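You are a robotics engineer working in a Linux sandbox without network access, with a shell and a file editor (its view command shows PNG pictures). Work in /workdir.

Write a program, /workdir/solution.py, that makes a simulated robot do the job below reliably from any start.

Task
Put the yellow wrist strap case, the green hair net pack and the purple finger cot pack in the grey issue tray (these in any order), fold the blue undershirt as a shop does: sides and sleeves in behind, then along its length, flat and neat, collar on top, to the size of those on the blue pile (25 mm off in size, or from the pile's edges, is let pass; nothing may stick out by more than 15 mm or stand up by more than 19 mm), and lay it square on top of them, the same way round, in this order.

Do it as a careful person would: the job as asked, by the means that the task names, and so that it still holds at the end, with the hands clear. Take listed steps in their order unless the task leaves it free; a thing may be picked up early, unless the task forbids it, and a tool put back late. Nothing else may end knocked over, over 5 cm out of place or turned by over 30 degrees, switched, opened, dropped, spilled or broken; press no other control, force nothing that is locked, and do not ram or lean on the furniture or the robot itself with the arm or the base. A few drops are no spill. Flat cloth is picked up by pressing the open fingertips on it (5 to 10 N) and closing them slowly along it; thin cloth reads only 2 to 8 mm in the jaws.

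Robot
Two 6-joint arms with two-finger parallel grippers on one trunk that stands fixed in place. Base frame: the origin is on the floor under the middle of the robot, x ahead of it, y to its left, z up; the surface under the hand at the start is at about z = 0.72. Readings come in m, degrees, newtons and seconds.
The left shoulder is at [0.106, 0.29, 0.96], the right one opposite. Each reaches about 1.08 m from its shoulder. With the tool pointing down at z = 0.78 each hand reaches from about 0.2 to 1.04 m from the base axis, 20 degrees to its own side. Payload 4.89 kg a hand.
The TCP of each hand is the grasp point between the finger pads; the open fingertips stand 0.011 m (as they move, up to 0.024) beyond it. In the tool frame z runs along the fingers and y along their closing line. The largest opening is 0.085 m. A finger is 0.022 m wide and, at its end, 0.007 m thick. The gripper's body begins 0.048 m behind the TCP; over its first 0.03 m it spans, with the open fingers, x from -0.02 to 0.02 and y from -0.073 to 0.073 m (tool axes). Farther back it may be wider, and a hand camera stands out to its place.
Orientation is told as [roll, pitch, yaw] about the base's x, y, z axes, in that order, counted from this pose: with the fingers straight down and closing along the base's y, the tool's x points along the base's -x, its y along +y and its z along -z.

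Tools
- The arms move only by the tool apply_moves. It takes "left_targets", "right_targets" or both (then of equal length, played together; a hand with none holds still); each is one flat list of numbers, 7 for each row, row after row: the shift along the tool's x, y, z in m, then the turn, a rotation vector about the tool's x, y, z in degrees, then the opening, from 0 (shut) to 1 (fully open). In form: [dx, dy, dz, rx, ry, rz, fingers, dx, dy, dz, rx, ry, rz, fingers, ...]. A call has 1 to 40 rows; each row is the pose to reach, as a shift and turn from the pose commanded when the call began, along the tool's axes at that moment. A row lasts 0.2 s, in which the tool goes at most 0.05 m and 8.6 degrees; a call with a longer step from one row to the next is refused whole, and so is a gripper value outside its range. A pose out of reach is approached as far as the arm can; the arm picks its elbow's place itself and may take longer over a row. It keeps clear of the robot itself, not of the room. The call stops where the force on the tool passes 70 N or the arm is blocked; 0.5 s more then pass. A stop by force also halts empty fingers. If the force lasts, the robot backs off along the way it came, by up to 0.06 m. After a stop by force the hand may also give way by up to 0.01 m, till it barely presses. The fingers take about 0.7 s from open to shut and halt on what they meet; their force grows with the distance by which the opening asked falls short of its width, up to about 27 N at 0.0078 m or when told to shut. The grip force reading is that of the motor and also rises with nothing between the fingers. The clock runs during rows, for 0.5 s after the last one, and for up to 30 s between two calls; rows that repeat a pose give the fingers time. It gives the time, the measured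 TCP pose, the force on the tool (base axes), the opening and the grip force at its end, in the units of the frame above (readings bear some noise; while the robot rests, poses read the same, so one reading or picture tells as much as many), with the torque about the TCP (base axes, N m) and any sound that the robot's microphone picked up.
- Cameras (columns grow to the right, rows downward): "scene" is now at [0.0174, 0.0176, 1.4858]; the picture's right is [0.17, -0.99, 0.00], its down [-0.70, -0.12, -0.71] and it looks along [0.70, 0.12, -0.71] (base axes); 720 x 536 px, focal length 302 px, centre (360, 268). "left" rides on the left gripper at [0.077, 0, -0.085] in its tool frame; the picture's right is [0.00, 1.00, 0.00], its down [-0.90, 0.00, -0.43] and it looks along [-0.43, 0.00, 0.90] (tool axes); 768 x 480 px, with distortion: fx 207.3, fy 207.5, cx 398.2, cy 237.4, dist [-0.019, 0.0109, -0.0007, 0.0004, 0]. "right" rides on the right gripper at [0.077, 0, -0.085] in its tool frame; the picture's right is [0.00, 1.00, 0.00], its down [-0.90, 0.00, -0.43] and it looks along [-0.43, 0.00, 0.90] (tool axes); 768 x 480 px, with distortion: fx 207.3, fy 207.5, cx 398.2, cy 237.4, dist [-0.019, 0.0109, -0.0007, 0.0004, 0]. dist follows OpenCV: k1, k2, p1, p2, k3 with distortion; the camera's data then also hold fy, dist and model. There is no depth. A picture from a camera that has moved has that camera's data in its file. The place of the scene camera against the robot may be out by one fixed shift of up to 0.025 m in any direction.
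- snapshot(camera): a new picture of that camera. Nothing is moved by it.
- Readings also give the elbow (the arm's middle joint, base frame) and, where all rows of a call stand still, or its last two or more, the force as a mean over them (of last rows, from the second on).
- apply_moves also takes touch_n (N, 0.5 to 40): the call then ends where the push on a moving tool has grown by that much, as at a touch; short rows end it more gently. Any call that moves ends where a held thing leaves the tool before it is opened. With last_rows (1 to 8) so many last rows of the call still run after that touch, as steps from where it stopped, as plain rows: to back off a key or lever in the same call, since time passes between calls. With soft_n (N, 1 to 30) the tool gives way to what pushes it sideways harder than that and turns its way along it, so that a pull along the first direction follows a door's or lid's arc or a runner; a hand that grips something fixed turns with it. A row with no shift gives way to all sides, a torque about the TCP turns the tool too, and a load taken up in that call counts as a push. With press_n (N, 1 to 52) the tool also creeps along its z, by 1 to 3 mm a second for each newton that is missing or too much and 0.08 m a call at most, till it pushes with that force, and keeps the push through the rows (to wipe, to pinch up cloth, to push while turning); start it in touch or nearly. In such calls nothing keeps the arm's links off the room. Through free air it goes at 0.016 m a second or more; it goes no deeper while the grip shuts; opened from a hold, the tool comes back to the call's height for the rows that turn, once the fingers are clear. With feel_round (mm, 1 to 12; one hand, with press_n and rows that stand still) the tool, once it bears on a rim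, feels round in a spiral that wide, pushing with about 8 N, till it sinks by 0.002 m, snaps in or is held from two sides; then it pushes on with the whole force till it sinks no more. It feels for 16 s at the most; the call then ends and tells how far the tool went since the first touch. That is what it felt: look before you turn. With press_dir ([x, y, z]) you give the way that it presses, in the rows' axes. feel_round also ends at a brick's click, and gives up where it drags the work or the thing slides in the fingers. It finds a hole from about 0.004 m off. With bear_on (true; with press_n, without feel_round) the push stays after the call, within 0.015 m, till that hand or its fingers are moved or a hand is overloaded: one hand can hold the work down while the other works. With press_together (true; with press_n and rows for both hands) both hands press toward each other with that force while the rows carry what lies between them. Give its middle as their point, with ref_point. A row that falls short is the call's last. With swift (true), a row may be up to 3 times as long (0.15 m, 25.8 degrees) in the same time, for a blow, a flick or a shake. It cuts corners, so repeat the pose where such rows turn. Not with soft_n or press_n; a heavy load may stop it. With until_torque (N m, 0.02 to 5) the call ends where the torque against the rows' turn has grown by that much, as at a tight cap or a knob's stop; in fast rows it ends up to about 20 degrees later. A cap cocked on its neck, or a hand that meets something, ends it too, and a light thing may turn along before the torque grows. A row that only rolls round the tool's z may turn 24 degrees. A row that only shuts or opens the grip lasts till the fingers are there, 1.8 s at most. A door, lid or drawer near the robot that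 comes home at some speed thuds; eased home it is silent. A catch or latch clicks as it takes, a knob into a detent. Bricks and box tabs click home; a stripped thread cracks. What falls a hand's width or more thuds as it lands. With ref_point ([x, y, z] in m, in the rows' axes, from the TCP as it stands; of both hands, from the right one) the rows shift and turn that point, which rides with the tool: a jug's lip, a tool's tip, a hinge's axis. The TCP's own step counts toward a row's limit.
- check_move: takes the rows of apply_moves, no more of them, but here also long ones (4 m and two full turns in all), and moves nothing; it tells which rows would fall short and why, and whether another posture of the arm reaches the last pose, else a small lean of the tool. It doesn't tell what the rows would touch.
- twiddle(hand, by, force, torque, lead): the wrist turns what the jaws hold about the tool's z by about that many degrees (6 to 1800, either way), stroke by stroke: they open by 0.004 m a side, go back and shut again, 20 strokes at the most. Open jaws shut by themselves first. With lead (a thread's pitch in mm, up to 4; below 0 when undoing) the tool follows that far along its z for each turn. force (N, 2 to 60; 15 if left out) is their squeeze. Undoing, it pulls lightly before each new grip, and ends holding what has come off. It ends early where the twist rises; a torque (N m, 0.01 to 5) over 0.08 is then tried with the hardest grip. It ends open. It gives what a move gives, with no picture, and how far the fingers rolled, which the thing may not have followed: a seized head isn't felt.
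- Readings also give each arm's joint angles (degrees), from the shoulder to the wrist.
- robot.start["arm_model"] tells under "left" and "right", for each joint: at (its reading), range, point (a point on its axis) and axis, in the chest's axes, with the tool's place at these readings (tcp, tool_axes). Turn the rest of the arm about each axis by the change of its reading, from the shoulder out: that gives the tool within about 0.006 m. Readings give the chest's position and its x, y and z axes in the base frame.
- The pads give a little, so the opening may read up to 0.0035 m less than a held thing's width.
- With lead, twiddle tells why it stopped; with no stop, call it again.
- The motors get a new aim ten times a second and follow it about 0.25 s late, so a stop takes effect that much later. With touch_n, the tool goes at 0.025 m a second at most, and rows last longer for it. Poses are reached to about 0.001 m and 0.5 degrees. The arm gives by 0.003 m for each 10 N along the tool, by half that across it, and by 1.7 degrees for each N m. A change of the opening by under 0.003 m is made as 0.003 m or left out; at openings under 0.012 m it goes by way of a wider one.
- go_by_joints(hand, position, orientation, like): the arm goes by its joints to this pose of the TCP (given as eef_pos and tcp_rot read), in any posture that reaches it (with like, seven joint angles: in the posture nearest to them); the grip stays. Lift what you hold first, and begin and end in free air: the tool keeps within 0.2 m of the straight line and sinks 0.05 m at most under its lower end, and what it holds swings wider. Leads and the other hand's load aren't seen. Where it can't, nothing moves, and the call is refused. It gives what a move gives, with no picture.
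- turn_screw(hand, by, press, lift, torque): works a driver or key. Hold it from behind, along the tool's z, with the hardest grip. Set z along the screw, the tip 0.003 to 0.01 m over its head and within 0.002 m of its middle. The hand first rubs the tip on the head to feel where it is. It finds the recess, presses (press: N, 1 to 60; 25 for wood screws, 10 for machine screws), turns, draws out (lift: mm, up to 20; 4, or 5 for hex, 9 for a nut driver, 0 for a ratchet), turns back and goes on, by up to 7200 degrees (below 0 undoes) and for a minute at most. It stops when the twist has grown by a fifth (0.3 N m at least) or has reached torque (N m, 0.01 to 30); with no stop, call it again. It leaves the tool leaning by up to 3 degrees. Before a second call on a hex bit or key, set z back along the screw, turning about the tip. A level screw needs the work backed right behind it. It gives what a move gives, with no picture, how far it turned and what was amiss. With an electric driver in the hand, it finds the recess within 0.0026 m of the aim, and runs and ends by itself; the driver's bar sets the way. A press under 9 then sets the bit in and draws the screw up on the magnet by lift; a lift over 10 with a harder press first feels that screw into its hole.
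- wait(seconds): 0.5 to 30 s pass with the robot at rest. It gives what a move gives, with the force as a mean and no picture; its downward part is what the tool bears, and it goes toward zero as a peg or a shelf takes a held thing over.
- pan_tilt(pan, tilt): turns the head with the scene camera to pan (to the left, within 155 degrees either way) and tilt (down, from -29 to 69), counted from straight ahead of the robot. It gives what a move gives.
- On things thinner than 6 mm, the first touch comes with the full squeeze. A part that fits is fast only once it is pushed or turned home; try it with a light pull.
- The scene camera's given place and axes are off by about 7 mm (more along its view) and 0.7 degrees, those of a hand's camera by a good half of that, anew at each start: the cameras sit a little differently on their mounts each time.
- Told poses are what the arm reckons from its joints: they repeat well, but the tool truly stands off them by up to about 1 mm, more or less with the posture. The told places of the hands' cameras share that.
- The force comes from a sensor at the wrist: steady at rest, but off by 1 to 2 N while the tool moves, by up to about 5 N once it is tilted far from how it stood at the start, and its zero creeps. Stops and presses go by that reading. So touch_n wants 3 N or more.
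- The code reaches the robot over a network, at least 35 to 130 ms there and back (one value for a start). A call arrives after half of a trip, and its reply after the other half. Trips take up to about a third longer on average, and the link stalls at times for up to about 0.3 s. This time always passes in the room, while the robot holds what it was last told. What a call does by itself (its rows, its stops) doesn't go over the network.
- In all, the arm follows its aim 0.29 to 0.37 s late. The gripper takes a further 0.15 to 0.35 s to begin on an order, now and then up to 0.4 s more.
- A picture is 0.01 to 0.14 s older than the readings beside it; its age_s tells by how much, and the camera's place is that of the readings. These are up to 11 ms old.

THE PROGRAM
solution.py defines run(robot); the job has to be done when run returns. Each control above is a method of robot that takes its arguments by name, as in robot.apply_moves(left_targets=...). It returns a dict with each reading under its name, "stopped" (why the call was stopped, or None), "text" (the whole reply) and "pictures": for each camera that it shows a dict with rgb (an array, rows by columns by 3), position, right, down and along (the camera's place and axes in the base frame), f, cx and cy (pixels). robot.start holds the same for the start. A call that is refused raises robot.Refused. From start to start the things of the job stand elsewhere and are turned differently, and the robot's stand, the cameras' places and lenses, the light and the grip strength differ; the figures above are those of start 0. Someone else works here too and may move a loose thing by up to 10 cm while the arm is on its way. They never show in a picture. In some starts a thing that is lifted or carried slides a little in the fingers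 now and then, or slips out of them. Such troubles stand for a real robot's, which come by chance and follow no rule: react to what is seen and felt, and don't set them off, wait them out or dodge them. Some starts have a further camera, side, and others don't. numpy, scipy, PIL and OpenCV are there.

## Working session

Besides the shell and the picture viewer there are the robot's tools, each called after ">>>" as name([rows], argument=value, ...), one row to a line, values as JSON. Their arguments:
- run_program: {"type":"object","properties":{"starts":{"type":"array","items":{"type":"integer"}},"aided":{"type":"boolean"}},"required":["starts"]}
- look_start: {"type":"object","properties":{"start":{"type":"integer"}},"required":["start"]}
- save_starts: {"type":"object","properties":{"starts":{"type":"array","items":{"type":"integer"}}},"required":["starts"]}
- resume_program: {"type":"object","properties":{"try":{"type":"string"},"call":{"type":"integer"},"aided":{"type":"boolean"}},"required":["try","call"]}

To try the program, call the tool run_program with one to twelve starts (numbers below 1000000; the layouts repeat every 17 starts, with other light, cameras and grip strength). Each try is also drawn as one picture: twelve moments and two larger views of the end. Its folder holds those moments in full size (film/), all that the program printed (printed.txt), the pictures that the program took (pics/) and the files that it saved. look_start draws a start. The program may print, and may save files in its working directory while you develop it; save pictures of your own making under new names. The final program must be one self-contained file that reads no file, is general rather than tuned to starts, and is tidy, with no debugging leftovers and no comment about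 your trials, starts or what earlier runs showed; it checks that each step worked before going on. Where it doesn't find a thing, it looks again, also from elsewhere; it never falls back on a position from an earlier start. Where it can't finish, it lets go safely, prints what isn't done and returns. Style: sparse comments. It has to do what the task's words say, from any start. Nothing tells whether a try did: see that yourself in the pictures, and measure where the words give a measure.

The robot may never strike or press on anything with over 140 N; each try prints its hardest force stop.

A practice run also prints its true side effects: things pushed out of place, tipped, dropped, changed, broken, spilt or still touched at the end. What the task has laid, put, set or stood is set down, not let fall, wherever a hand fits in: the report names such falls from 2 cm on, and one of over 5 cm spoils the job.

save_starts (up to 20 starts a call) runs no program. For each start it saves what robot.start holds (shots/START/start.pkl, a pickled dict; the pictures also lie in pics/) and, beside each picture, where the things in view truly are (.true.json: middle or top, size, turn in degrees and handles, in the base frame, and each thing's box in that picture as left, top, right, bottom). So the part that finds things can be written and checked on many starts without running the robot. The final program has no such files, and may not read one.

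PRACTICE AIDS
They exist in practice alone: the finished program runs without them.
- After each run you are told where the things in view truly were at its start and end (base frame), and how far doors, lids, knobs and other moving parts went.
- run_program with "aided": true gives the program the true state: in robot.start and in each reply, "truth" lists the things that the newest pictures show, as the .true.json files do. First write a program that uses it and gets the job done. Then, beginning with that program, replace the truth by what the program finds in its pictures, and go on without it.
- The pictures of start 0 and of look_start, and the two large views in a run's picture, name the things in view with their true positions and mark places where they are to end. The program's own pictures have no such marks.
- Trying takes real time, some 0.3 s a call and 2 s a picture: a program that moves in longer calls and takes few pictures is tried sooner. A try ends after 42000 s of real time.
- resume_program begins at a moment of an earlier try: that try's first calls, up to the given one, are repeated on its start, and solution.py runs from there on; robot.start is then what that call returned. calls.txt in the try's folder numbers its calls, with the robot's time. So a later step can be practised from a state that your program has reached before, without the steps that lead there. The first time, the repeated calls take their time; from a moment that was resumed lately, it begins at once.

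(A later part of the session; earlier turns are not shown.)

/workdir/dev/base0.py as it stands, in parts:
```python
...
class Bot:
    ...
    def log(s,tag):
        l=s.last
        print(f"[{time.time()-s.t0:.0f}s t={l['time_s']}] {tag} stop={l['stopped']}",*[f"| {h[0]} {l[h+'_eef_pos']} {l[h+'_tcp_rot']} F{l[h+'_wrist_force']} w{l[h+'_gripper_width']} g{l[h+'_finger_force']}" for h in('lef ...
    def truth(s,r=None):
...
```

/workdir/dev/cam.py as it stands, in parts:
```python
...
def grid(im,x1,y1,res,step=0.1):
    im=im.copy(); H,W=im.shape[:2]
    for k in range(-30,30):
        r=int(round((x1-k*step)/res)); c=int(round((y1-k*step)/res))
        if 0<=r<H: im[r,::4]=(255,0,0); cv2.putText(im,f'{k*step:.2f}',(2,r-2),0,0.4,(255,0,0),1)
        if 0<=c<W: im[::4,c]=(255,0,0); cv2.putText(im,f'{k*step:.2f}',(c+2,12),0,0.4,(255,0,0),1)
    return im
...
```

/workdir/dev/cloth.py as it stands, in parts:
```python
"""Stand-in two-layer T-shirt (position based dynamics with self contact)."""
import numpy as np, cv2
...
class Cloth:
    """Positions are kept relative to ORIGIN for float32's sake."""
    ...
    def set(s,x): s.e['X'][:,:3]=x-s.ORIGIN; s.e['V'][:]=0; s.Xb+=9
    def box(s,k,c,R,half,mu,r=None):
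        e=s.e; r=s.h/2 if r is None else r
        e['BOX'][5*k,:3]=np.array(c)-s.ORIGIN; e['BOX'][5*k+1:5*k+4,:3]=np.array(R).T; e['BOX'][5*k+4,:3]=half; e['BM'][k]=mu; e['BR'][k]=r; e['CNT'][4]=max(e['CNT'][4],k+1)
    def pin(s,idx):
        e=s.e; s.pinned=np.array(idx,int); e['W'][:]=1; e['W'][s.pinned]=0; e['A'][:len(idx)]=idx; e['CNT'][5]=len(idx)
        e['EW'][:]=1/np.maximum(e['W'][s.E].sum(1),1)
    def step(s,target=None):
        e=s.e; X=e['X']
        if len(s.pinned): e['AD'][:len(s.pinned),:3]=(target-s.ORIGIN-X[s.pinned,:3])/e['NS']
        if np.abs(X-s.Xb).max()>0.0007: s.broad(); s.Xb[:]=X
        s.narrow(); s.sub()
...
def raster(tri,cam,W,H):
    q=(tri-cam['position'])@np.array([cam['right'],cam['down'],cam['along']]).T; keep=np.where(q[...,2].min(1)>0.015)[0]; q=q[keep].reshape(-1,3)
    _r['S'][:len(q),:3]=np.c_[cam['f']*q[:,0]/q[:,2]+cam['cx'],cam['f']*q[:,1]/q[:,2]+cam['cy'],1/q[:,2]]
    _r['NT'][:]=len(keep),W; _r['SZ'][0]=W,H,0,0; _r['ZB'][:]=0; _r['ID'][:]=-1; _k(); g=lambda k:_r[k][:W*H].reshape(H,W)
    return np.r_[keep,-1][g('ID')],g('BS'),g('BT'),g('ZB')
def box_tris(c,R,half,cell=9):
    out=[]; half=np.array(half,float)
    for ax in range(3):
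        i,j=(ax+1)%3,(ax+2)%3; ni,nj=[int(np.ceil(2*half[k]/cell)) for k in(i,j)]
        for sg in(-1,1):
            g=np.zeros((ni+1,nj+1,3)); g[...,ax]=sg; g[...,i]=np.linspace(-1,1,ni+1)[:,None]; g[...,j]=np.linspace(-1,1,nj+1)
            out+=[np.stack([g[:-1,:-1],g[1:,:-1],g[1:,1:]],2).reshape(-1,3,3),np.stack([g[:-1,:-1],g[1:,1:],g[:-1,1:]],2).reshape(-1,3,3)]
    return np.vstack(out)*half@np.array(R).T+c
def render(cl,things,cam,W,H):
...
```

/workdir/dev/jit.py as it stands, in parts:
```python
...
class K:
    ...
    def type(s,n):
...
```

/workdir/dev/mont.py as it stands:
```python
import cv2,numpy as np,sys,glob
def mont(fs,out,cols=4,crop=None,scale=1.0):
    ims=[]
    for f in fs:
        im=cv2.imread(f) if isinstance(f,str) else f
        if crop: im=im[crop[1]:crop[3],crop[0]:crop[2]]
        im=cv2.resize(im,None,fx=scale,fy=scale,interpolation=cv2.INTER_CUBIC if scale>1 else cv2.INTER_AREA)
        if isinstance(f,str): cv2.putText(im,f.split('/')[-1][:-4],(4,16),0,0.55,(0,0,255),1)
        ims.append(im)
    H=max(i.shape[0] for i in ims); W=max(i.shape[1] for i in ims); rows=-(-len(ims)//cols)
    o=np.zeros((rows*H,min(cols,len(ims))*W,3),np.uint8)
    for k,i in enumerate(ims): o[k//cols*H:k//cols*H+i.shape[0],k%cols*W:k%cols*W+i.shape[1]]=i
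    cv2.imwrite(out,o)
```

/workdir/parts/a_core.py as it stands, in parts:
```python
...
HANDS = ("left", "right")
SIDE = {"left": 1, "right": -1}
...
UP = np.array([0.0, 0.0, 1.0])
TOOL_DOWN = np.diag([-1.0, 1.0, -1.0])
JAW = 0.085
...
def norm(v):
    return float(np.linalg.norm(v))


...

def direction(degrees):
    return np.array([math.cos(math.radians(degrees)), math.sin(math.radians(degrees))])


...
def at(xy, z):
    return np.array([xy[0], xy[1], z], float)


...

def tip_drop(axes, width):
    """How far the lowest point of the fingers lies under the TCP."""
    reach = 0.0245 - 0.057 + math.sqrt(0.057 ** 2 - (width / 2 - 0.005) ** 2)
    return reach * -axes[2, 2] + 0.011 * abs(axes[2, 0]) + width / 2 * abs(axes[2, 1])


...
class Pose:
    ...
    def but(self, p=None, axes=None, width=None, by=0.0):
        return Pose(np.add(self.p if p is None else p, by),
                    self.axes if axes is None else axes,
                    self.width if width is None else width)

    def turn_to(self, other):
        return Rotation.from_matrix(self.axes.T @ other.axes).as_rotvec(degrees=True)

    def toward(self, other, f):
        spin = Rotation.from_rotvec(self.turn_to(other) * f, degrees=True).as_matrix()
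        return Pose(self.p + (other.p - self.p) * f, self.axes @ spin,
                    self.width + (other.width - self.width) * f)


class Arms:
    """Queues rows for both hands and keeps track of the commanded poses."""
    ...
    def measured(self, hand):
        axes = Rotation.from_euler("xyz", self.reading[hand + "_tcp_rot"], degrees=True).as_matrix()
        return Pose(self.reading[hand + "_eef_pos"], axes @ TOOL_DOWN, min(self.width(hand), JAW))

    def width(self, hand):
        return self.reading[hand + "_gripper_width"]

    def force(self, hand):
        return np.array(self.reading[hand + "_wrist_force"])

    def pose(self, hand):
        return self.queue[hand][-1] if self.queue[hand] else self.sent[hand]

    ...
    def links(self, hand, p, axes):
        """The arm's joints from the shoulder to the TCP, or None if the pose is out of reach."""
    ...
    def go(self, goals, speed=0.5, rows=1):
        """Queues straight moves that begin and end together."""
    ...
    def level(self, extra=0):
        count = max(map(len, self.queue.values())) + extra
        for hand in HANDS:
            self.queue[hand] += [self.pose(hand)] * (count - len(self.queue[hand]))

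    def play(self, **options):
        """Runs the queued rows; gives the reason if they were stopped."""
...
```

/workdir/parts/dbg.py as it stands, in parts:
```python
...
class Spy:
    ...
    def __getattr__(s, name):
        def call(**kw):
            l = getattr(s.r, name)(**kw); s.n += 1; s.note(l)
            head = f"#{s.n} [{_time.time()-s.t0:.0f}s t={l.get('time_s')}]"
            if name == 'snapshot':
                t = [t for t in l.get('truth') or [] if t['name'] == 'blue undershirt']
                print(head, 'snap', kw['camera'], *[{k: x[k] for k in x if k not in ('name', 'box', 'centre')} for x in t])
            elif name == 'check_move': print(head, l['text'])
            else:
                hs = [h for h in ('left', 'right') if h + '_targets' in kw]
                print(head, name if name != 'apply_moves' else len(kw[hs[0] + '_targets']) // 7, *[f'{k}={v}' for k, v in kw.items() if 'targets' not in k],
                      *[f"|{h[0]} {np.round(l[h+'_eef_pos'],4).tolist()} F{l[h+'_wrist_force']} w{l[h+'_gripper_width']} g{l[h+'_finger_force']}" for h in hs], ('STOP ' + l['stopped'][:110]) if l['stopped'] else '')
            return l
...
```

View /workdir/v/a.png

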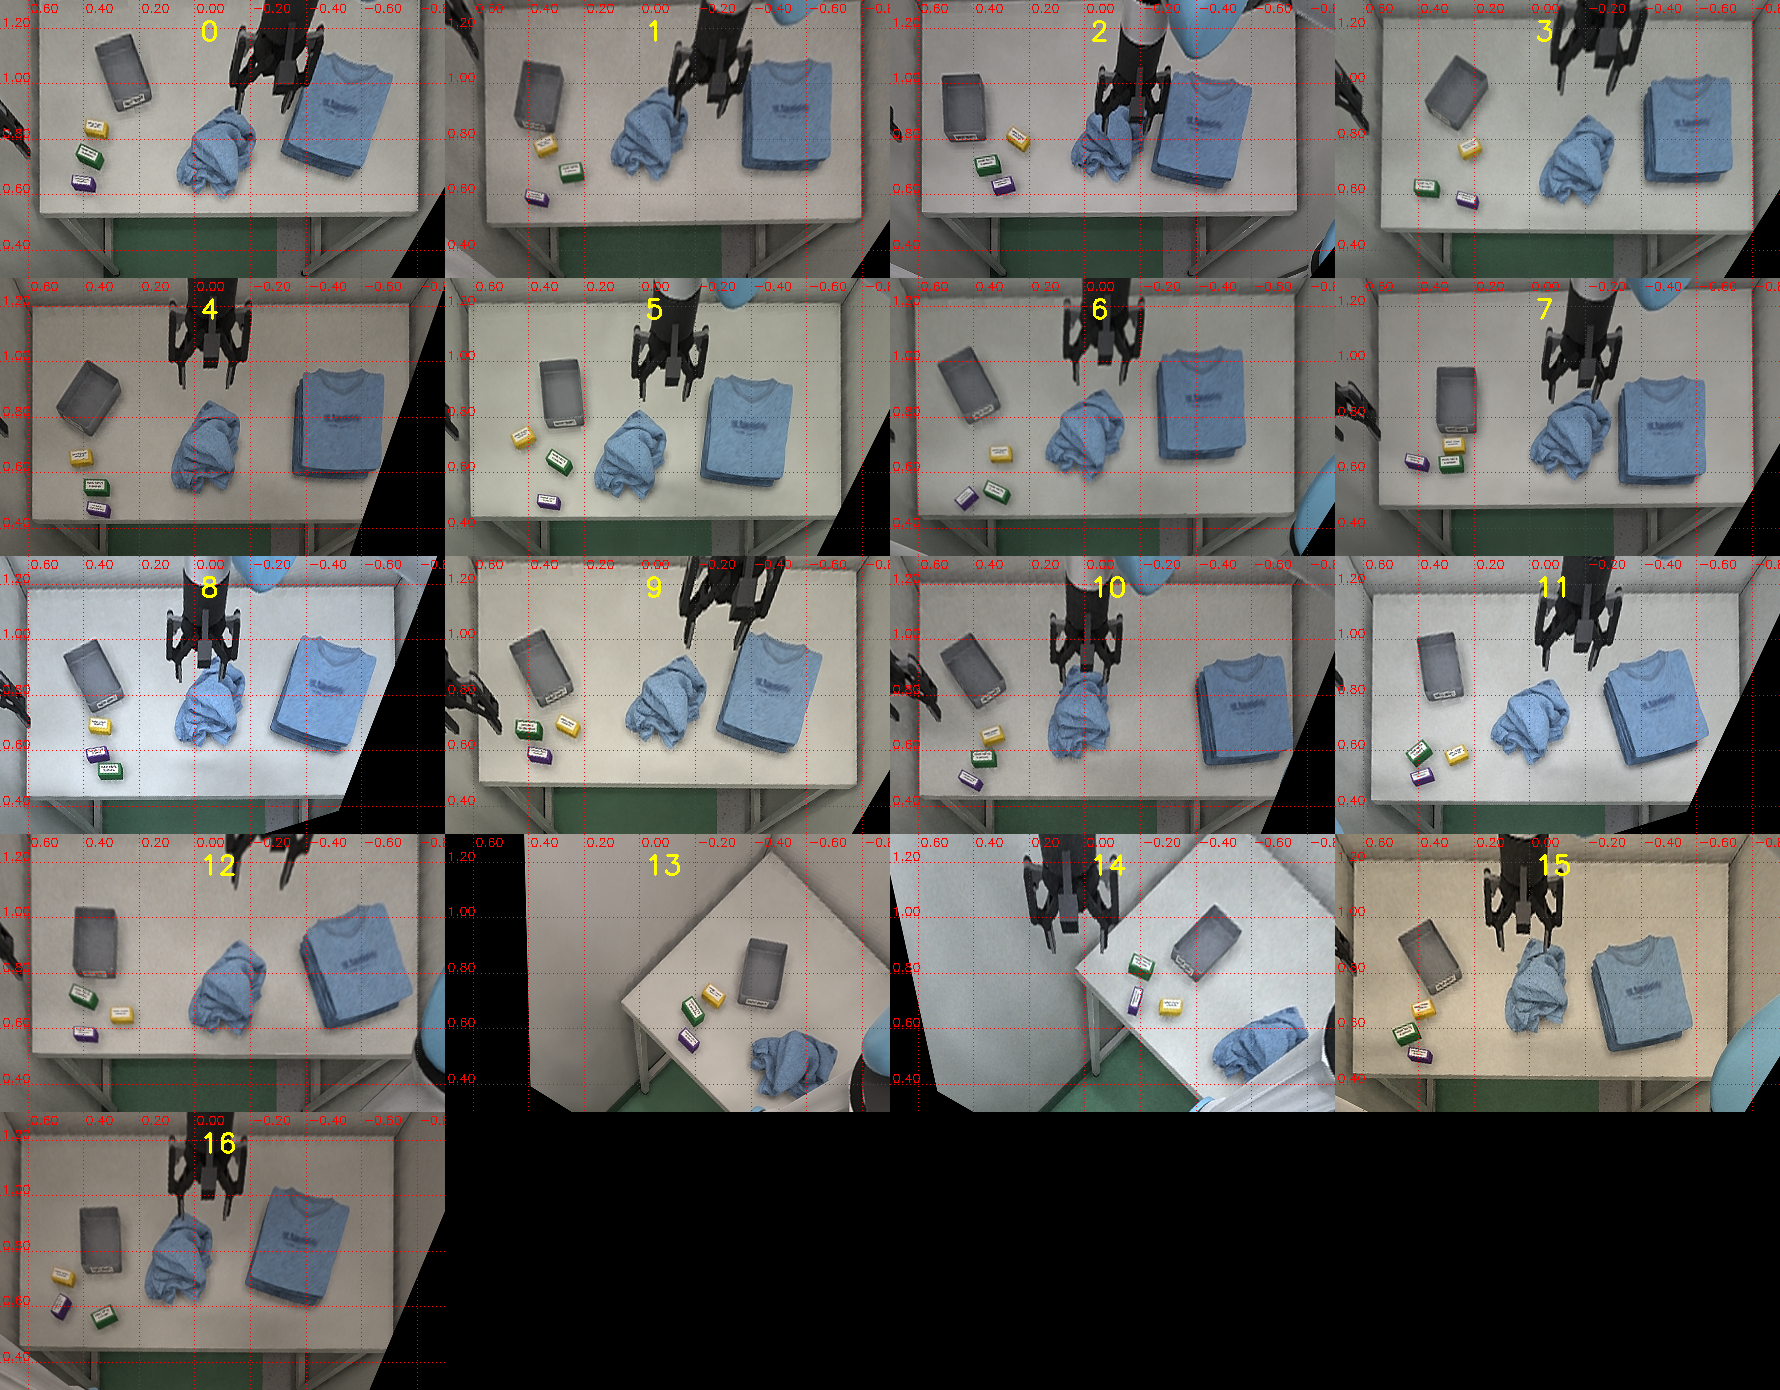

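```bash
cd /workdir/dev && cat > fake.py <<'EOF'
"""Stand-in robot with the real API around the stand-in cloth."""
import numpy as np, cv2, pickle, math, copy
from scipy.spatial.transform import Rotation as Rot
from cloth import *
from mont import mont
core={}; exec(open('/workdir/parts/a_core.py').read(),core)
turn,tool,tip_drop,UP,TD=[core[k] for k in('turn','tool','tip_drop','UP','TOOL_DOWN')]
HS=('left','right'); I3=np.eye(3)
# table edge x, table left y, table yaw, pile x, y, yaw
LAY={0:(.55,.57,0,.86,-.49,-18),1:(.50,.56,0,.85,-.51,-1),2:(.55,.6,0,.80,-.41,-11),3:(.49,.55,0,.81,-.55,-2),4:(.435,.6,0,.745,-.50,-3),5:(.45,.58,0,.73,-.38,-7),6:(.46,.62,0,.82,-.41,3),7:(.49,.55,0,.73,-.47,0),
8:(.44,.62,0,.78,-.45,-17),9:(.49,.59,0,.78,-.46,-17),10:(.44,.6,0,.72,-.55,4),11:(.43,.58,0,.73,-.44,15),12:(.52,.6,0,.80,-.56,15),13:(.72,.07,-45,.2,-.93,-45),14:(.83,.03,-45,.33,-.95,-45),15:(.44,.61,0,.70,-.39,10),16:(.45,.64,0,.79,-.36,-18)}
class Refused(Exception): pass
def bar(a,b,r,n=8):
    z=core['unit'](b-a); x=core['unit'](np.cross(z,[0.3,0.5,0.81])); y=np.cross(z,x); t=np.arange(n+1)*2*np.pi/n; o=r*(np.cos(t)[:,None]*x+np.sin(t)[:,None]*y)
    A,B=a+o,b+o; return np.vstack([np.stack(q,1) for q in((A[:-1],A[1:],B[1:]),(A[:-1],B[1:],B[:-1]),(A[:-1],A[1:],A[1:]*0+a-z*r*.6),(B[:-1],B[1:],B[1:]*0+b+z*r*.6))])
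class Fake:
    Refused=Refused
    def __init__(s,lay=4,mu_t=0.5,mu_p=0.6,verbose=False,**kw):
        kw={'sp':0.018,'bend':0.012,'h':0.0018,**kw}; s.cl=Cloth(**kw); s.verbose=verbose; s.ims=[]; s.notes=[]; s.t=0; s.calls=0
        st=pickle.load(open(f'/workdir/shots/{lay}/start.pkl','rb')); s.cams={k:{a:b for a,b in v.items() if a!='rgb'} for k,v in st['pictures'].items()}
        s.kin=core['Arms'](type('R',(),{'start':st})); s.st={k:v for k,v in st.items() if k!='pictures'}
        s.cmd={h:s.kin.measured(h) for h in HS}; s.act={h:s.cmd[h].but() for h in HS}; s.grip={h:None for h in HS}; s.F={h:np.zeros(3) for h in HS}; s.head=(0,40)
        ex,ly,ty,px,py,pa=LAY[lay]; R=turn(UP,ty); c=np.array([ex,ly,0.7075])+R@[0.4,-0.7,0]; s.edge=ex
        s.cl.box(0,c,R,[0.396,0.696,0.0085],mu_t,0.005); s.things=[(box_tris(c,R,[0.4,0.7,0.0125],0.2),(175,172,165)),(box_tris([0.3,0,-0.01],I3,[1.2,1.5,0.01],0.2),(60,100,70))]
        s.pile=(np.array([px,py,0.7495]),turn(UP,pa)); s.cl.box(1,*s.pile,[0.157,0.127,0.0215],mu_p,0.009); s.things+=[(box_tris(*s.pile,[0.165,0.135,0.0295]),(92,128,170)),(box_tris(s.pile[0]+s.pile[1]@[0.02,0,0.0295],s.pile[1],[0.013,0.06,0.0003]),(55,75,110))]
        import json; tr=[t for t in json.load(open(f'/workdir/shots/{lay}/pics/000_scene.true.json'))['things'] if t['name']=='tray'][0]
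        s.tray=(np.array(tr['top'][:2]+[0.7375]),turn(UP,tr['yaw'])); s.cl.box(2,*s.tray,[0.067,0.102,0.0145],0.4,0.004); s.things+=[(box_tris(*s.tray,[0.07,0.105,0.0175]),(95,95,100))]
        s.flat([0.8,0.02],180,1); s.start=s.reply(); s.film=None
    def flat(s,c,head,up):
        cl=s.cl; a=np.r_[core['direction'](head),0]; b=np.cross(UP,a)*up
        cl.set(np.r_[c,0.7835]+np.outer(0.3175-cl.UV[:,1],a)+np.outer(cl.UV[:,0],b)+np.outer(0.001*cl.side*up,UP))
    def save(s,f): pickle.dump((s.cl.e['X'],s.cl.e['V'],s.cl.e['BP'],{h:vars(s.cmd[h]) for h in HS},s.grip,s.t),open(f,'wb'))
    def load(s,f):
        e=s.cl.e; e['X'][:],e['V'][:],e['BP'][:],c,s.grip,s.t=pickle.load(open(f,'rb')); s.cl.Xb+=9
        s.cmd={h:core['Pose'](**c[h]) for h in HS}; s.act={h:s.cmd[h].but() for h in HS}; s.repin(); s.start=s.reply()
    def shift(s,R,c0,c1):
        e=s.cl.e; s.cl.set((s.cl.x-c0)@R.T+c1); e['BP'][:,:3]=e['BP'][:,:3]@R.T
    def uv(s,u,v):
        d=np.linalg.norm(s.cl.UV-[u,v],axis=1); k=np.argsort(d)[:3]; w=1/(d[k]+1e-4)**2; return w@s.cl.x[k]/w.sum()
    def floor(s,p):
        q=(p-s.pile[0])@s.pile[1]; return np.where((abs(q[...,0])<0.165)&(abs(q[...,1])<0.135),0.779,0.72)
    def repin(s): s.cl.pin(np.concatenate([np.zeros(0,int)]+[s.grip[h]['i'] for h in HS if s.grip[h]]))
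    def width(s,h): g=s.grip[h]; return max(s.act[h].width,g['w'] if g else 0)
    def reply(s,stopped=None):
        r=dict(s.st); r.update(stopped=stopped,text='',pictures={},time_s=round(s.t,1))
        for h in HS:
            a=s.act[h]; r.update({h+'_eef_pos':a.p.round(4).tolist(),h+'_tcp_rot':Rot.from_matrix(a.axes@TD).as_euler('xyz',degrees=True).tolist(),h+'_wrist_force':s.F[h].round(1).tolist(),h+'_gripper_width':round(s.width(h),4),h+'_finger_force':20.0*(a.width<0.002)})
        return r
    def tick(s,aim):
        cl=s.cl; DT=0.02; tg=[]; x=cl.x
        for h in HS:
            a=s.act[h]; w0=a.width; n=a.toward(aim[h],DT/0.16); n.width=w0+np.clip(aim[h].width-w0,-0.12*DT,0.12*DT); g=s.grip[h]
            pen=float(s.floor(n.p))+0.002-(aim[h].p[2]-tip_drop(n.axes,n.width)); low=float(s.floor(n.p))+0.001+tip_drop(n.axes,n.width)
            fz=max(pen,0)*3300*(n.p[2]<low+0.002); n.p[2]=max(n.p[2],low); s.act[h]=n; F=np.array([0,0,fz]); tip=tip_drop(TD,n.width)
            if g is None and n.width<w0 and w0<0.07 and s.closing[h]:
                q=(x-n.p)@n.axes; zt=n.p[2]-tip_drop(n.axes,n.width); nz=n.axes[2]
                if zt-float(s.floor(n.p))<0.04:
                    c=n.p+n.axes[:,2]*tip-n.axes[:,0]*0.011*np.clip(nz[0]*8,-1,1); ey=core['unit'](n.axes[:,1]*[1,1,0]); ex=np.cross(ey,-UP); A=np.stack([ex,ey,-UP],1); d=(x-c)@A
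                    m=(abs(d[:,0])<0.0125)&(abs(d[:,1])<w0/2+0.002)&(x[:,2]>zt-0.004)&(x[:,2]<zt+0.06)
                else: c=n.p+n.axes[:,2]*tip; A=n.axes; d=(x-c)@A; m=(abs(d[:,0])<0.014)&(abs(d[:,1])<w0/2)&(d[:,2]<0)&(d[:,2]>-0.045)
                o=s.grip[core['OTHER'][h]]
                if o: m[o['i']]=False
                if m.any():
                    d=d[m]; e=d.copy()
                    if zt-float(s.floor(n.p))<0.04:
                        lo,hi=d[:,1].min()>-w0/2+0.011,d[:,1].max()<w0/2-0.011; e[:,1]*=0.55; e[:,2]-=(w0/2-abs(d[:,1])).clip(0)*0.8
                    g=s.grip[h]=dict(i=np.where(m)[0],a=q[m],b=(c+e@A.T-n.p)@n.axes,w0=w0,w=min(0.0006*m.sum()+0.001,0.012),shut=False); s.repin()
                    if s.verbose: print('   grip',h,cl.UV[m].round(2).tolist()[::max(1,m.sum()//5)])
                s.closing[h]=False
            if g and n.width>w0 and n.width>g['w']+0.004: g=s.grip[h]=None; s.repin()
            if g:
                f=np.clip(1-n.width/g['w0'],0,1); tg.append(n.p+(g['a']+(g['b']-g['a'])*f)@n.axes.T)
                if 'e' not in g: k=np.isin(cl.E,g['i']); g['e']=np.where(k.sum(1)==1)[0]; g['s']=np.where(k[g['e'],0],1,-1)
                r=x[cl.E[g['e'],1]]-x[cl.E[g['e'],0]]; d=1-cl.e['L'][g['e']]/np.linalg.norm(r,axis=1); F=F+(r*(np.maximum(d,0.03*d)*g['s'])[:,None]).sum(0)*cl.m/cl.e['DT']**2
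            s.F[h]+=(F-s.F[h])*0.3
            if g and np.linalg.norm(s.F[h]-[0,0,fz])>s.peak and fz==0 and n.width==0: s.peak=np.linalg.norm(s.F[h])
        if s.awake or tg:
            p0=x[cl.pinned]; tg=np.vstack(tg) if tg else p0
            for k in range(4): cl.step(p0+(tg-p0)*(k+1)/4)
            s.awake=75 if len(p0) else s.awake-1
        s.t+=DT
        if s.film and int(s.t/s.film+1e-6)>int((s.t-DT)/s.film+1e-6): s.snap()
    awake=75; peak=0; closing={h:False for h in HS}
    def wait(s,seconds):
        for k in range(round(seconds/0.02)): s.tick(s.cmd)
        return s.reply()
    def clear(s,P):
        L={h:s.kin.links(h,P[h].p,P[h].axes) for h in HS}
        for h in HS:
            if L[h] is None: s.note(f'REACH {h} {P[h].p.round(2)}'); return
        pts={h:np.vstack([np.linspace(a,b,8) for a,b in zip(L[h][:-1],L[h][1:])]) for h in HS}; r=np.r_[[0.06]*24,[0.045]*24,.045,.045,.045,.05,.055,.055,.035,.015]
        d=(np.linalg.norm(pts['left'][:,None]-pts['right'],axis=2)-r-r[:,None]).min()
        if d<0.02: s.note(f'CLASH {d:.3f} {P["left"].p.round(2)} {P["right"].p.round(2)}')
        for h in HS:
            q=pts[h][24:48]
            if (q[:,2]-0.06<s.floor(q))[q[:,0]>s.edge-0.05].any(): s.note(f'LOW {h} {P[h].p.round(2)}')
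    def note(s,t):
        if not s.notes or s.notes[-1][0]!=s.calls: s.notes.append((s.calls,t)); print(f'  !! call {s.calls} t={s.t:.0f}',t)
    def apply_moves(s,left_targets=None,right_targets=None,touch_n=None,swift=False,**kw):
        s.calls+=1; rows={h:np.reshape(t,(-1,7)) for h,t in zip(HS,(left_targets,right_targets)) if t is not None}; n=len(next(iter(rows.values()))); base=dict(s.cmd); F0={h:s.F[h].copy() for h in HS}; stop=None; s.peak=0
        assert n<=40; s.closing={h:False for h in HS}
        for k in range(n):
            prev=dict(s.cmd); nxt=dict(prev); dur=0.2
            for h,r in rows.items():
                b=base[h]; q=nxt[h]=core['Pose'](b.p+b.axes@r[k,:3],b.axes@Rot.from_rotvec(r[k,3:6],degrees=True).as_matrix(),r[k,6]*0.085); d=np.linalg.norm(q.p-prev[h].p); an=np.linalg.norm(prev[h].turn_to(q))
                if d>0.05*(1+2*swift)+1e-4 or an>8.6*(1+2*swift): raise Refused(f'step {d} {an}')
                if touch_n: dur=max(dur,d/0.025)
                if d<0.003 and an<1: dur=max(dur,abs(q.width-s.act[h].width)/0.12+0.3*(abs(q.width-prev[h].width)>0.002))
                if q.width<prev[h].width-1e-4 and r[k:k+5,6].min()==0: s.closing[h]=True
            s.clear(nxt); m=round(dur/0.02)
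            for j in range(m):
                s.cmd={h:prev[h].toward(nxt[h],(j+1)/m).but(width=nxt[h].width) if h in rows else prev[h] for h in HS}; s.tick(s.cmd)
                if touch_n and any(np.linalg.norm(s.F[h]-F0[h])>touch_n for h in rows): stop='the force on the tool changed by as much as was asked'; break
            if stop: break
        s.wait(0.6)
        if s.peak>5: s.note(f'PULL {s.peak:.1f}')
        if s.verbose: print(f'#{s.calls} t={s.t:.1f} {n}',*[f'|{h[0]} {s.act[h].p.round(3)} F{s.F[h].round(1)} w{s.width(h):.4f}' for h in rows],stop or '')
        return s.reply(stop)
    def pan_tilt(s,pan,tilt): s.head=(pan,tilt); return s.wait(1.2)
    def arms(s):
        out=[]
        for h in HS:
            a=s.act[h]; L=s.kin.links(h,a.p,a.axes); P=lambda *v:a.p+a.axes@v
            if L is not None: out+=[(bar(L[i],L[i+1],r),c) for i,r,c in zip(range(6),(.06,.055,.058,.04,.042,.042),[(120,170,205),(215,215,215)]*2+[(120,170,205)]*2)]
            out+=[(bar(P(0,0,-0.28),P(0,0,-0.09),0.04),(60,60,60)),(box_tris(P(0,0,-0.063),a.axes,[0.02,0.035+a.width*.45,0.02]),(25,25,25))]+[(box_tris(P(0,sg*(s.width(h)/2+0.004),-0.015),a.axes,[0.011,0.004,0.035]),(25,25,25)) for sg in(1,-1)]
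        return out
    def snapshot(s,camera):
        c=dict(s.cams[camera]); c.pop('dist',None); c.pop('fy',None)
        if camera=='scene': R=turn(UP,s.head[0])@turn([0,1,0],s.head[1]); c.update(right=-R[:,1],down=-R[:,2],along=R[:,0],position=np.array(c['position'])); W,H=720,536
        else: a=s.act[camera]; c.update(position=a.p+a.axes@[0.077,0,-0.085],right=a.axes[:,1],down=a.axes@[-0.903,0,-0.43],along=a.axes@[-0.43,0,0.903]); W,H=768,480
        im=render(s.cl,s.things+s.arms(),c,W,H); c['rgb']=(cv2.GaussianBlur(im,(0,0),0.7)+np.random.normal(0,2,im.shape)).clip(0,255).astype(np.uint8)
        s.wait(0.1); return dict(pictures={camera:c},stopped=None,text='')
    def snap(s,label='',eye=(-0.1,0.5,1.5),c=(0.7,-0.1,0.9),f=420):
        al=core['unit'](np.subtract(c,eye)); ri=core['unit'](np.cross(al,UP)); th=[(box_tris(s.act[h].p-s.act[h].axes[:,2]*0.03,s.act[h].axes,[0.011,0.006,0.05]),(200,40,40) if h=='right' else (40,160,40)) for h in HS]
        im=render(s.cl,s.things[:1]+[(s.things[2][0],(150,150,100))]+s.things[4:]+th,dict(position=np.array(eye),right=ri,down=np.cross(al,ri),along=al,f=f,cx=160,cy=150),320,300).clip(0,255).astype(np.uint8)[...,::-1].copy()
        cv2.putText(im,f'{s.t:.1f} {label}',(3,14),0,0.45,(0,0,200),1); s.ims.append(im)
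    def top(s,label='',span=None):
        x=s.cl.x; c=(x.min(0)+x.max(0))/2; span=span or max(0.45,np.ptp(x[:,:2],axis=0).max()+0.06); cam=dict(position=c+[0,0,5],right=np.array([0,-1,0]),down=np.array([-1,0,0]),along=-UP,f=300/span*5,cx=160,cy=150)
        im=render(s.cl,s.things[:1]+[(s.things[2][0],(150,150,100))]+s.things[4:],cam,320,300); ID,_,_,Z=raster(x[s.cl.T],cam,320,300); m=ID>=0; z=c[2]+5-1/Z[m]; k=((z-np.median(z))/0.019).clip(-1,1.2)
        im[m]+=np.stack([k.clip(0)**2*110+k*15,k*25,k*15-k.clip(0)**2*90],1); im=im.clip(0,255).astype(np.uint8)[...,::-1].copy()
        for i,l in enumerate(f'{s.t:.0f} {label}'.split('\n')): cv2.putText(im,l,(3,14+14*i),0,0.42,(0,0,160),1)
        s.ims.append(im)
    def score(s):
        x=s.cl.x; q=(x-s.pile[0])@s.pile[1]; lo,hi=q.min(0),q.max(0); c=(x.min(0)+x.max(0))/2
        ID,_,_,Z=raster(x[s.cl.T],dict(position=c+[0,0,5],right=np.array([0,-1,0]),down=np.array([-1,0,0]),along=-UP,f=2500,cx=160,cy=150),320,300); z=5-1/Z[ID>=0]
        return dict(near=-lo[0]-0.165,far=hi[0]-0.165,left=hi[1]-0.135,right=-lo[1]-0.135,up=z.max()-np.median(z),fill=(ID>=0).sum()*4e-6/np.prod((hi-lo)[:2])/10)
    def out(s,f='/workdir/v/a.png',cols=5): mont(s.ims,f,cols)
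def fmt(d): return ' '.join(f'{k[0]}{v*1000:.0f}' for k,v in d.items())
EOF
cat > x1.py <<'EOF'
from fake import *; import sys,time
globals().update({k:v for k,v in core.items() if not k.startswith('__')})
T=0.72
def pinch(a,pts,w=0.035,z=T):
    P=lambda h,w,dz=0: Pose(at(pts[h][0],z+0.001+dz+tip_drop(pts[h][1],w)),pts[h][1],w)
    a.go({h:P(h,w,0.07) for h in pts}); a.go({h:P(h,w) for h in pts},speed=0.2); a.play(); a.go({h:P(h,0).but(p=a.pose(h).p+[0,0,0.002]) for h in pts}); a.play()
def release(a,hs):
    a.go({h:a.pose(h).but(width=0.04) for h in hs}); a.go({h:a.pose(h).but(by=[0,0,0.08]) for h in hs}); a.play()
def arc(a,to,height,n=8,z1=0.012,speed=0.24):
    q={h:a.pose(h) for h in to}
    for k in range(1,n+1):
        t=math.pi*k/n; a.go({h:q[h].toward(q[h].but(at(to[h],T+0.024+z1)),(1-math.cos(t))/2).but(by=[0,0,height[h]*math.sin(t)]) for h in to},speed=speed)
if __name__=='__main__':
    t0=time.time(); f=Fake(1); f.flat([0.85,-0.03],-90,-1); f.wait(1.5); a=Arms(f); f.top()
    sg=1 if f.uv(0.2,0.5)[0]<0.85 else -1
    pinch(a,{'left':(f.uv(sg*0.232,0.62),tool(-80)),'right':(f.uv(sg*0.315,0.215),tool(80))})
    yl,yr=a.pose('left').p[1],a.pose('right').p[1]
    G=lambda x,z,dz,dx,l: {'left':Pose([x,yl,z],turn([0,1,0],-l)@tool(-80),0),'right':Pose([x-dx,yr,z+dz],turn([0,1,0],-l)@tool(80),0)}
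    a.go(G(0.8,1.3,0.085,0,30)); a.go(G(0.95,1.3,0.085,0,60)); a.level(3); a.play(); f.snap()
    a.go(G(0.52,0.85,0.085,0,0),speed=0.24); a.play(); f.snap()
    a.go({'left':Pose([0.6,yl,0.765],tool(-80),0),'right':Pose([0.685,yr,0.765],tool(80),0)},speed=0.15); a.play(); f.snap(); release(a,HANDS); f.top()
    pl,pr=f.uv(-sg*0.232,0.62),f.uv(-sg*0.315,0.215)
    pinch(a,{'left':(pl,tool(-80)),'right':(pr,tool(80))})
    arc(a,{'left':pl-[0.19,0,0],'right':pr-[0.36,0,0]},{'left':0.06,'right':0.12}); a.play(); release(a,HANDS); f.top(); f.save('/tmp/strip.pkl')
    pl,pr=f.uv(-sg*0.11,0.03),f.uv(sg*0.11,0.03)
    pinch(a,{'left':(pl,tool(0)),'right':(pr,tool(0))}); f.film=0.8
    arc(a,{'left':f.uv(-sg*0.11,0.62),'right':f.uv(sg*0.11,0.62)},{'left':0.17,'right':0.17},z1=0.02); a.play(); f.film=None; release(a,HANDS); f.top(); f.save('/tmp/packet.pkl')
    f.out(); print(time.time()-t0,f.t)
EOF
python x1.py
```

```text
  !! call 3 t=6 REACH right [ 0.8  -0.13  1.38]
  !! call 7 t=15 REACH right [ 0.98 -0.11  0.81]
  !! call 8 t=16 REACH right [ 0.98 -0.11  0.75]
  !! call 9 t=18 REACH right [ 0.98 -0.11  0.77]
  !! call 11 t=23 REACH left [ 0.8  -0.13  0.81]
  !! call 13 t=27 CLASH 0.019 [ 0.79 -0.04  0.89] [ 0.61 -0.06  0.89]
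  !! call 14 t=30 CLASH 0.011 [0.77 0.28 0.76] [0.57 0.26 0.76]
22.03367781639099 31.019999999999428
```

View /workdir/v/a.png

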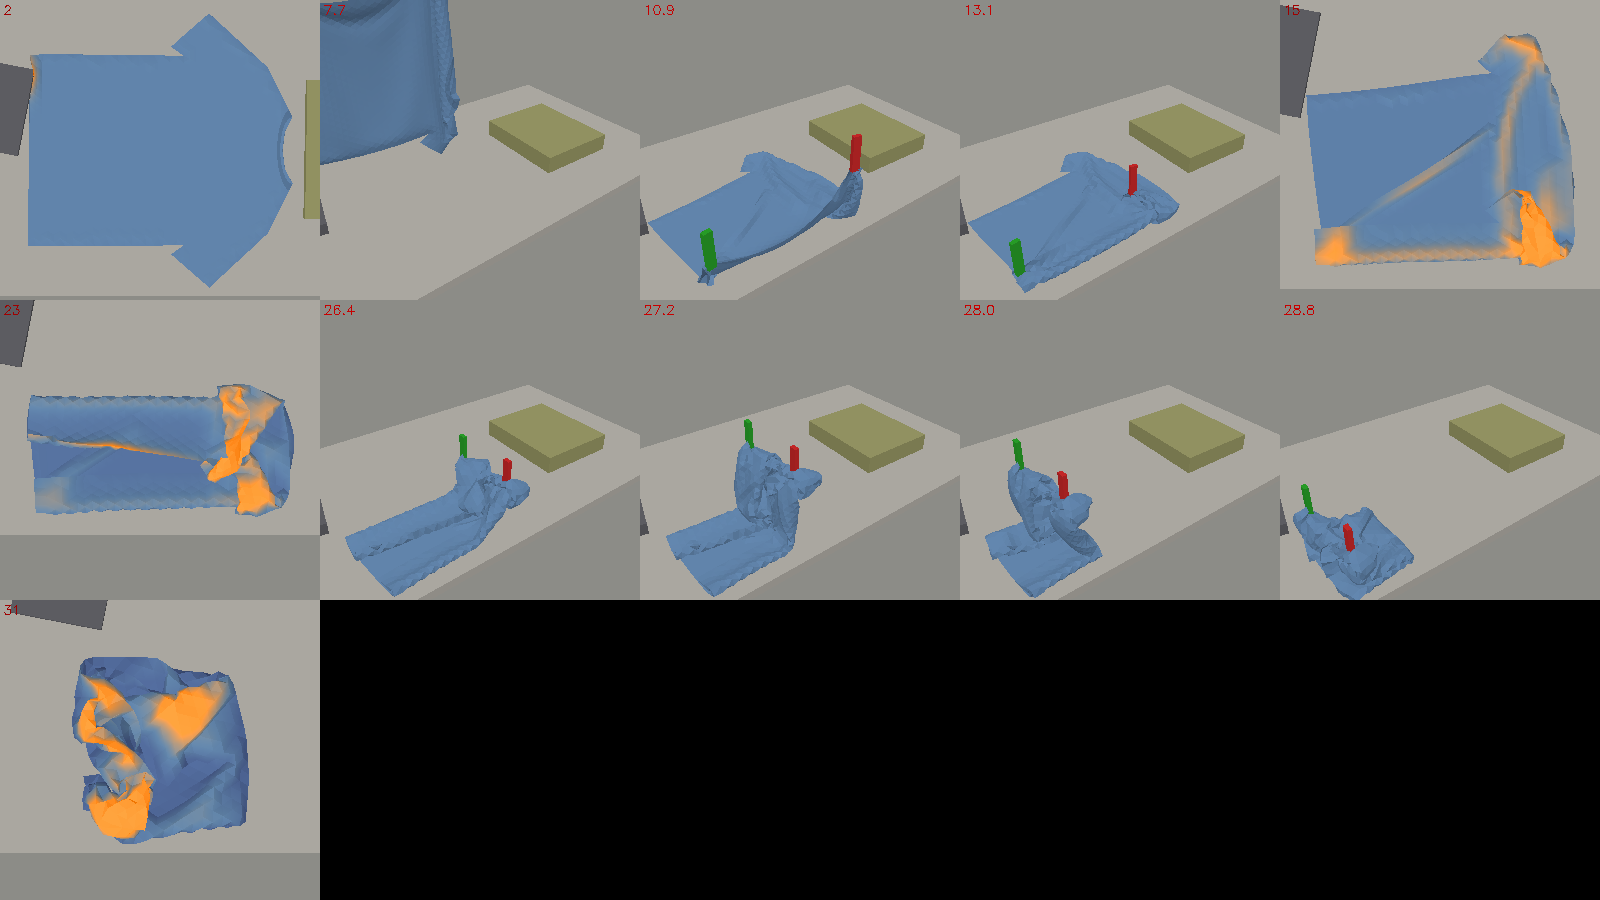

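```bash
cd /workdir/dev && python -c "
from mont import mont
from cam import *
ims=[]
for f in ('005_start4/pics/028_scene','004_start4/pics/035_scene'):
    p=load(f'../runs/{f}.png'); ims.append(grid(top(p,0.725,0.35,1.05,-0.45,0.4,0.00125),1.05,0.4,0.00125,0.2)[...,::-1].copy())
for f in ('004_start4/pics/036_right','006_start4/pics/057_right'): ims.append(cv2.resize(cv2.imread(f'../runs/{f}.png')[20:400,170:630],None,fx=1.47,fy=1.47,interpolation=cv2.INTER_CUBIC))
mont(ims,'../v/a.png',2)"
```

```text
(no output)
```

View /workdir/v/a.png

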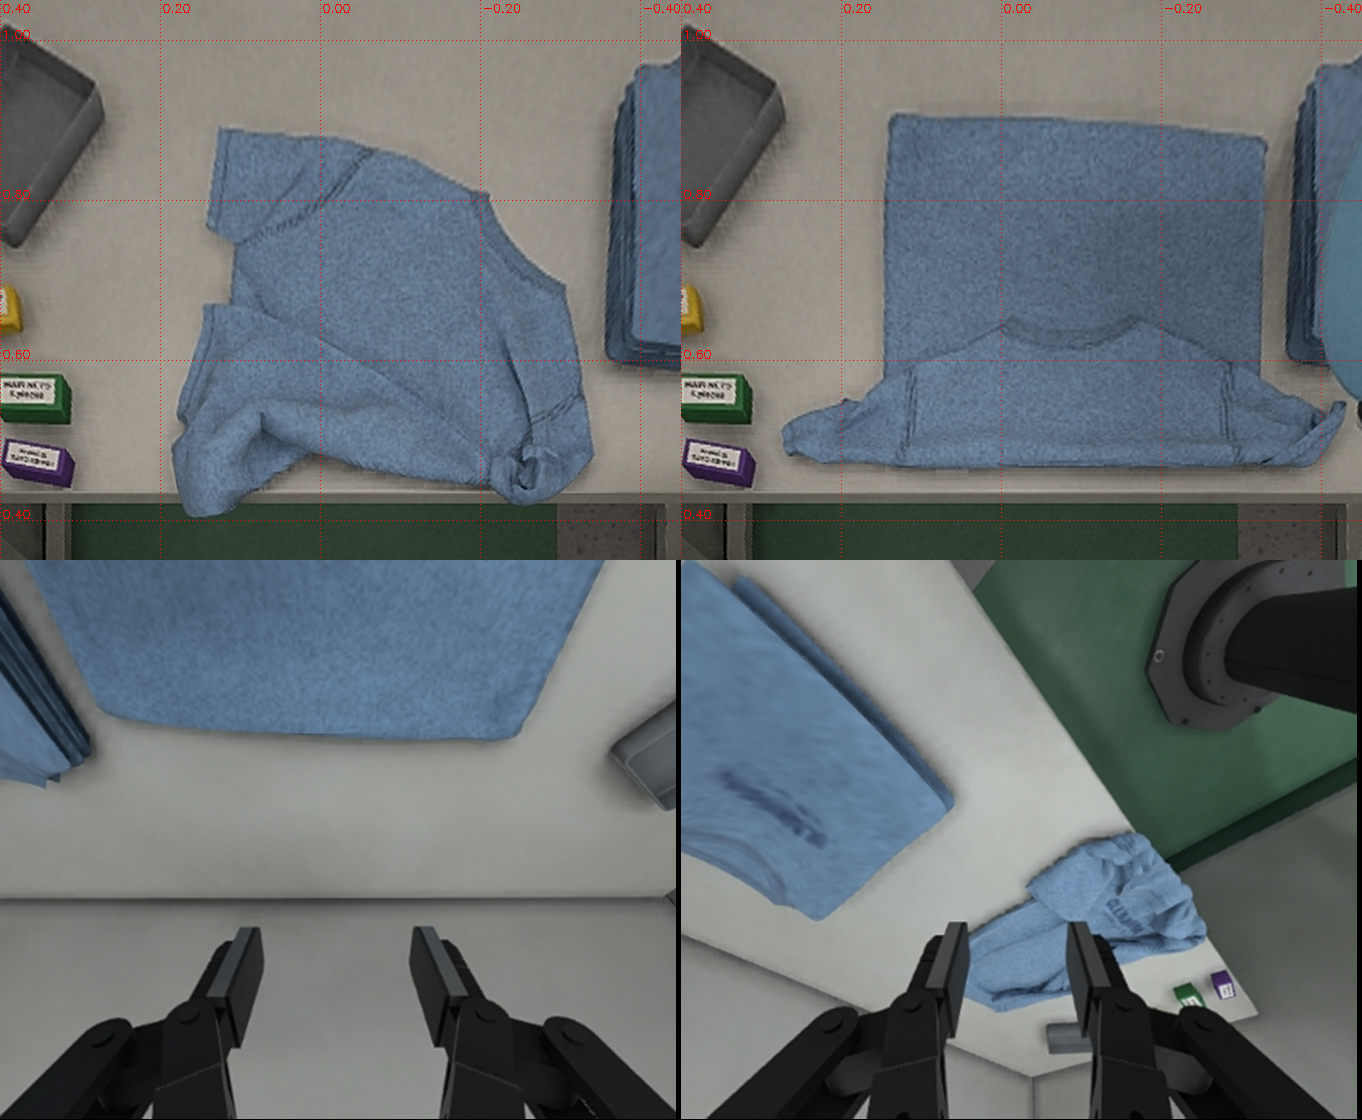

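```bash
cd /workdir/dev && cat > x2.py <<'EOF'
from x1 import *
kw=eval(sys.argv[2]) if len(sys.argv)>2 else {}
t0=time.time(); f=Fake(1,**kw); f.flat([0.85,-0.03],-90,1); f.wait(1.5); a=Arms(f)
sg=1 if f.uv(0.2,0.5)[0]<0.85 else -1
pinch(a,{'left':(f.uv(sg*0.135,0.622),tool(-90)),'right':(f.uv(sg*0.135,0.042),tool(90))})
yl,yr=a.pose('left').p[1]+0.03,a.pose('right').p[1]+0.02
G=lambda x,z,d=0: {'left':Pose([x,yl-d,T+0.024+z],tool(-90),0),'right':Pose([x,yr+d,T+0.024+z],tool(90),0)}
a.go(G(0.85,0.3),speed=0.3); a.go(G(0.58,0.49),speed=0.24); a.level(3); a.play(); f.snap(eye=(-0.2,0.2,1.3),c=(0.7,0,0.95))
a.go(G(0.82,0.245),speed=0.2); a.play(); f.snap(eye=(0.6,1,1.1))
a.go(G(0.66,0.095),speed=0.2); a.play(); f.snap(eye=(0.6,1,1.1))
a.go(G(0.56,0.008,0.004),speed=0.2); a.play(); release(a,HANDS); f.top(); f.save(f'/tmp/strip{sys.argv[1]}.pkl')
pl,pr=f.uv(sg*0.12,0.325),f.uv(-sg*0.12,0.325)
pinch(a,{'left':(pl,tool(0)),'right':(pr,tool(0))},w=0.045); c=(pl+pr)/2; w=norm(pl-pr)/2+0.003
H=lambda c,z,an: {h:Pose(at(c[:2]+direction(an+90)*w*SIDE[h],T+0.024+z),tool(an-90),0) for h in HANDS}
a.go(H(c,0.35,90),speed=0.2); a.play(); f.snap(eye=(0,0.1,1.1),c=(0.7,0,0.9))
for k in range(1,11): a.go(H(c+(np.array([0.98,-0.2,0])-c)*k/10,0.35,90-9*k),speed=0.24)
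a.play(); f.snap(eye=(0.2,0.1,1.1),c=(0.9,-0.2,0.9))
a.go(H(np.array([0.63,-0.2]),0.012,0),speed=0.2); a.play(); f.snap(); release(a,HANDS); f.top(fmt(f.score())); f.save(f'/tmp/packet{sys.argv[1]}.pkl')
f.out(f'/tmp/o{sys.argv[1]}.png',4); print(time.time()-t0,f.t)
EOF
python x2.py 0 "dict(hyst=0.2,mu=0.4)" & python x2.py 1 "dict(hyst=0.2,sp=0.015,bend=0.014,mu=0.7,mu_t=0.4)"; wait; python -c "
from mont import *; mont(['/tmp/o0.png','/tmp/o1.png'],'../v/a.png',1)"
```

```text
  !! call 10 t=20 REACH right [0.81 0.   1.06]
  !! call 11 t=21 REACH right [ 0.82 -0.02  1.09]
  !! call 12 t=26 REACH left [ 0.95 -0.09  1.07]
21.163068771362305 30.45999999999944
  !! call 10 t=20 REACH right [0.81 0.   1.06]
  !! call 11 t=21 REACH right [ 0.83 -0.02  1.09]
  !! call 12 t=26 REACH left [ 0.95 -0.08  1.07]
31.395835161209106 30.45999999999944
```

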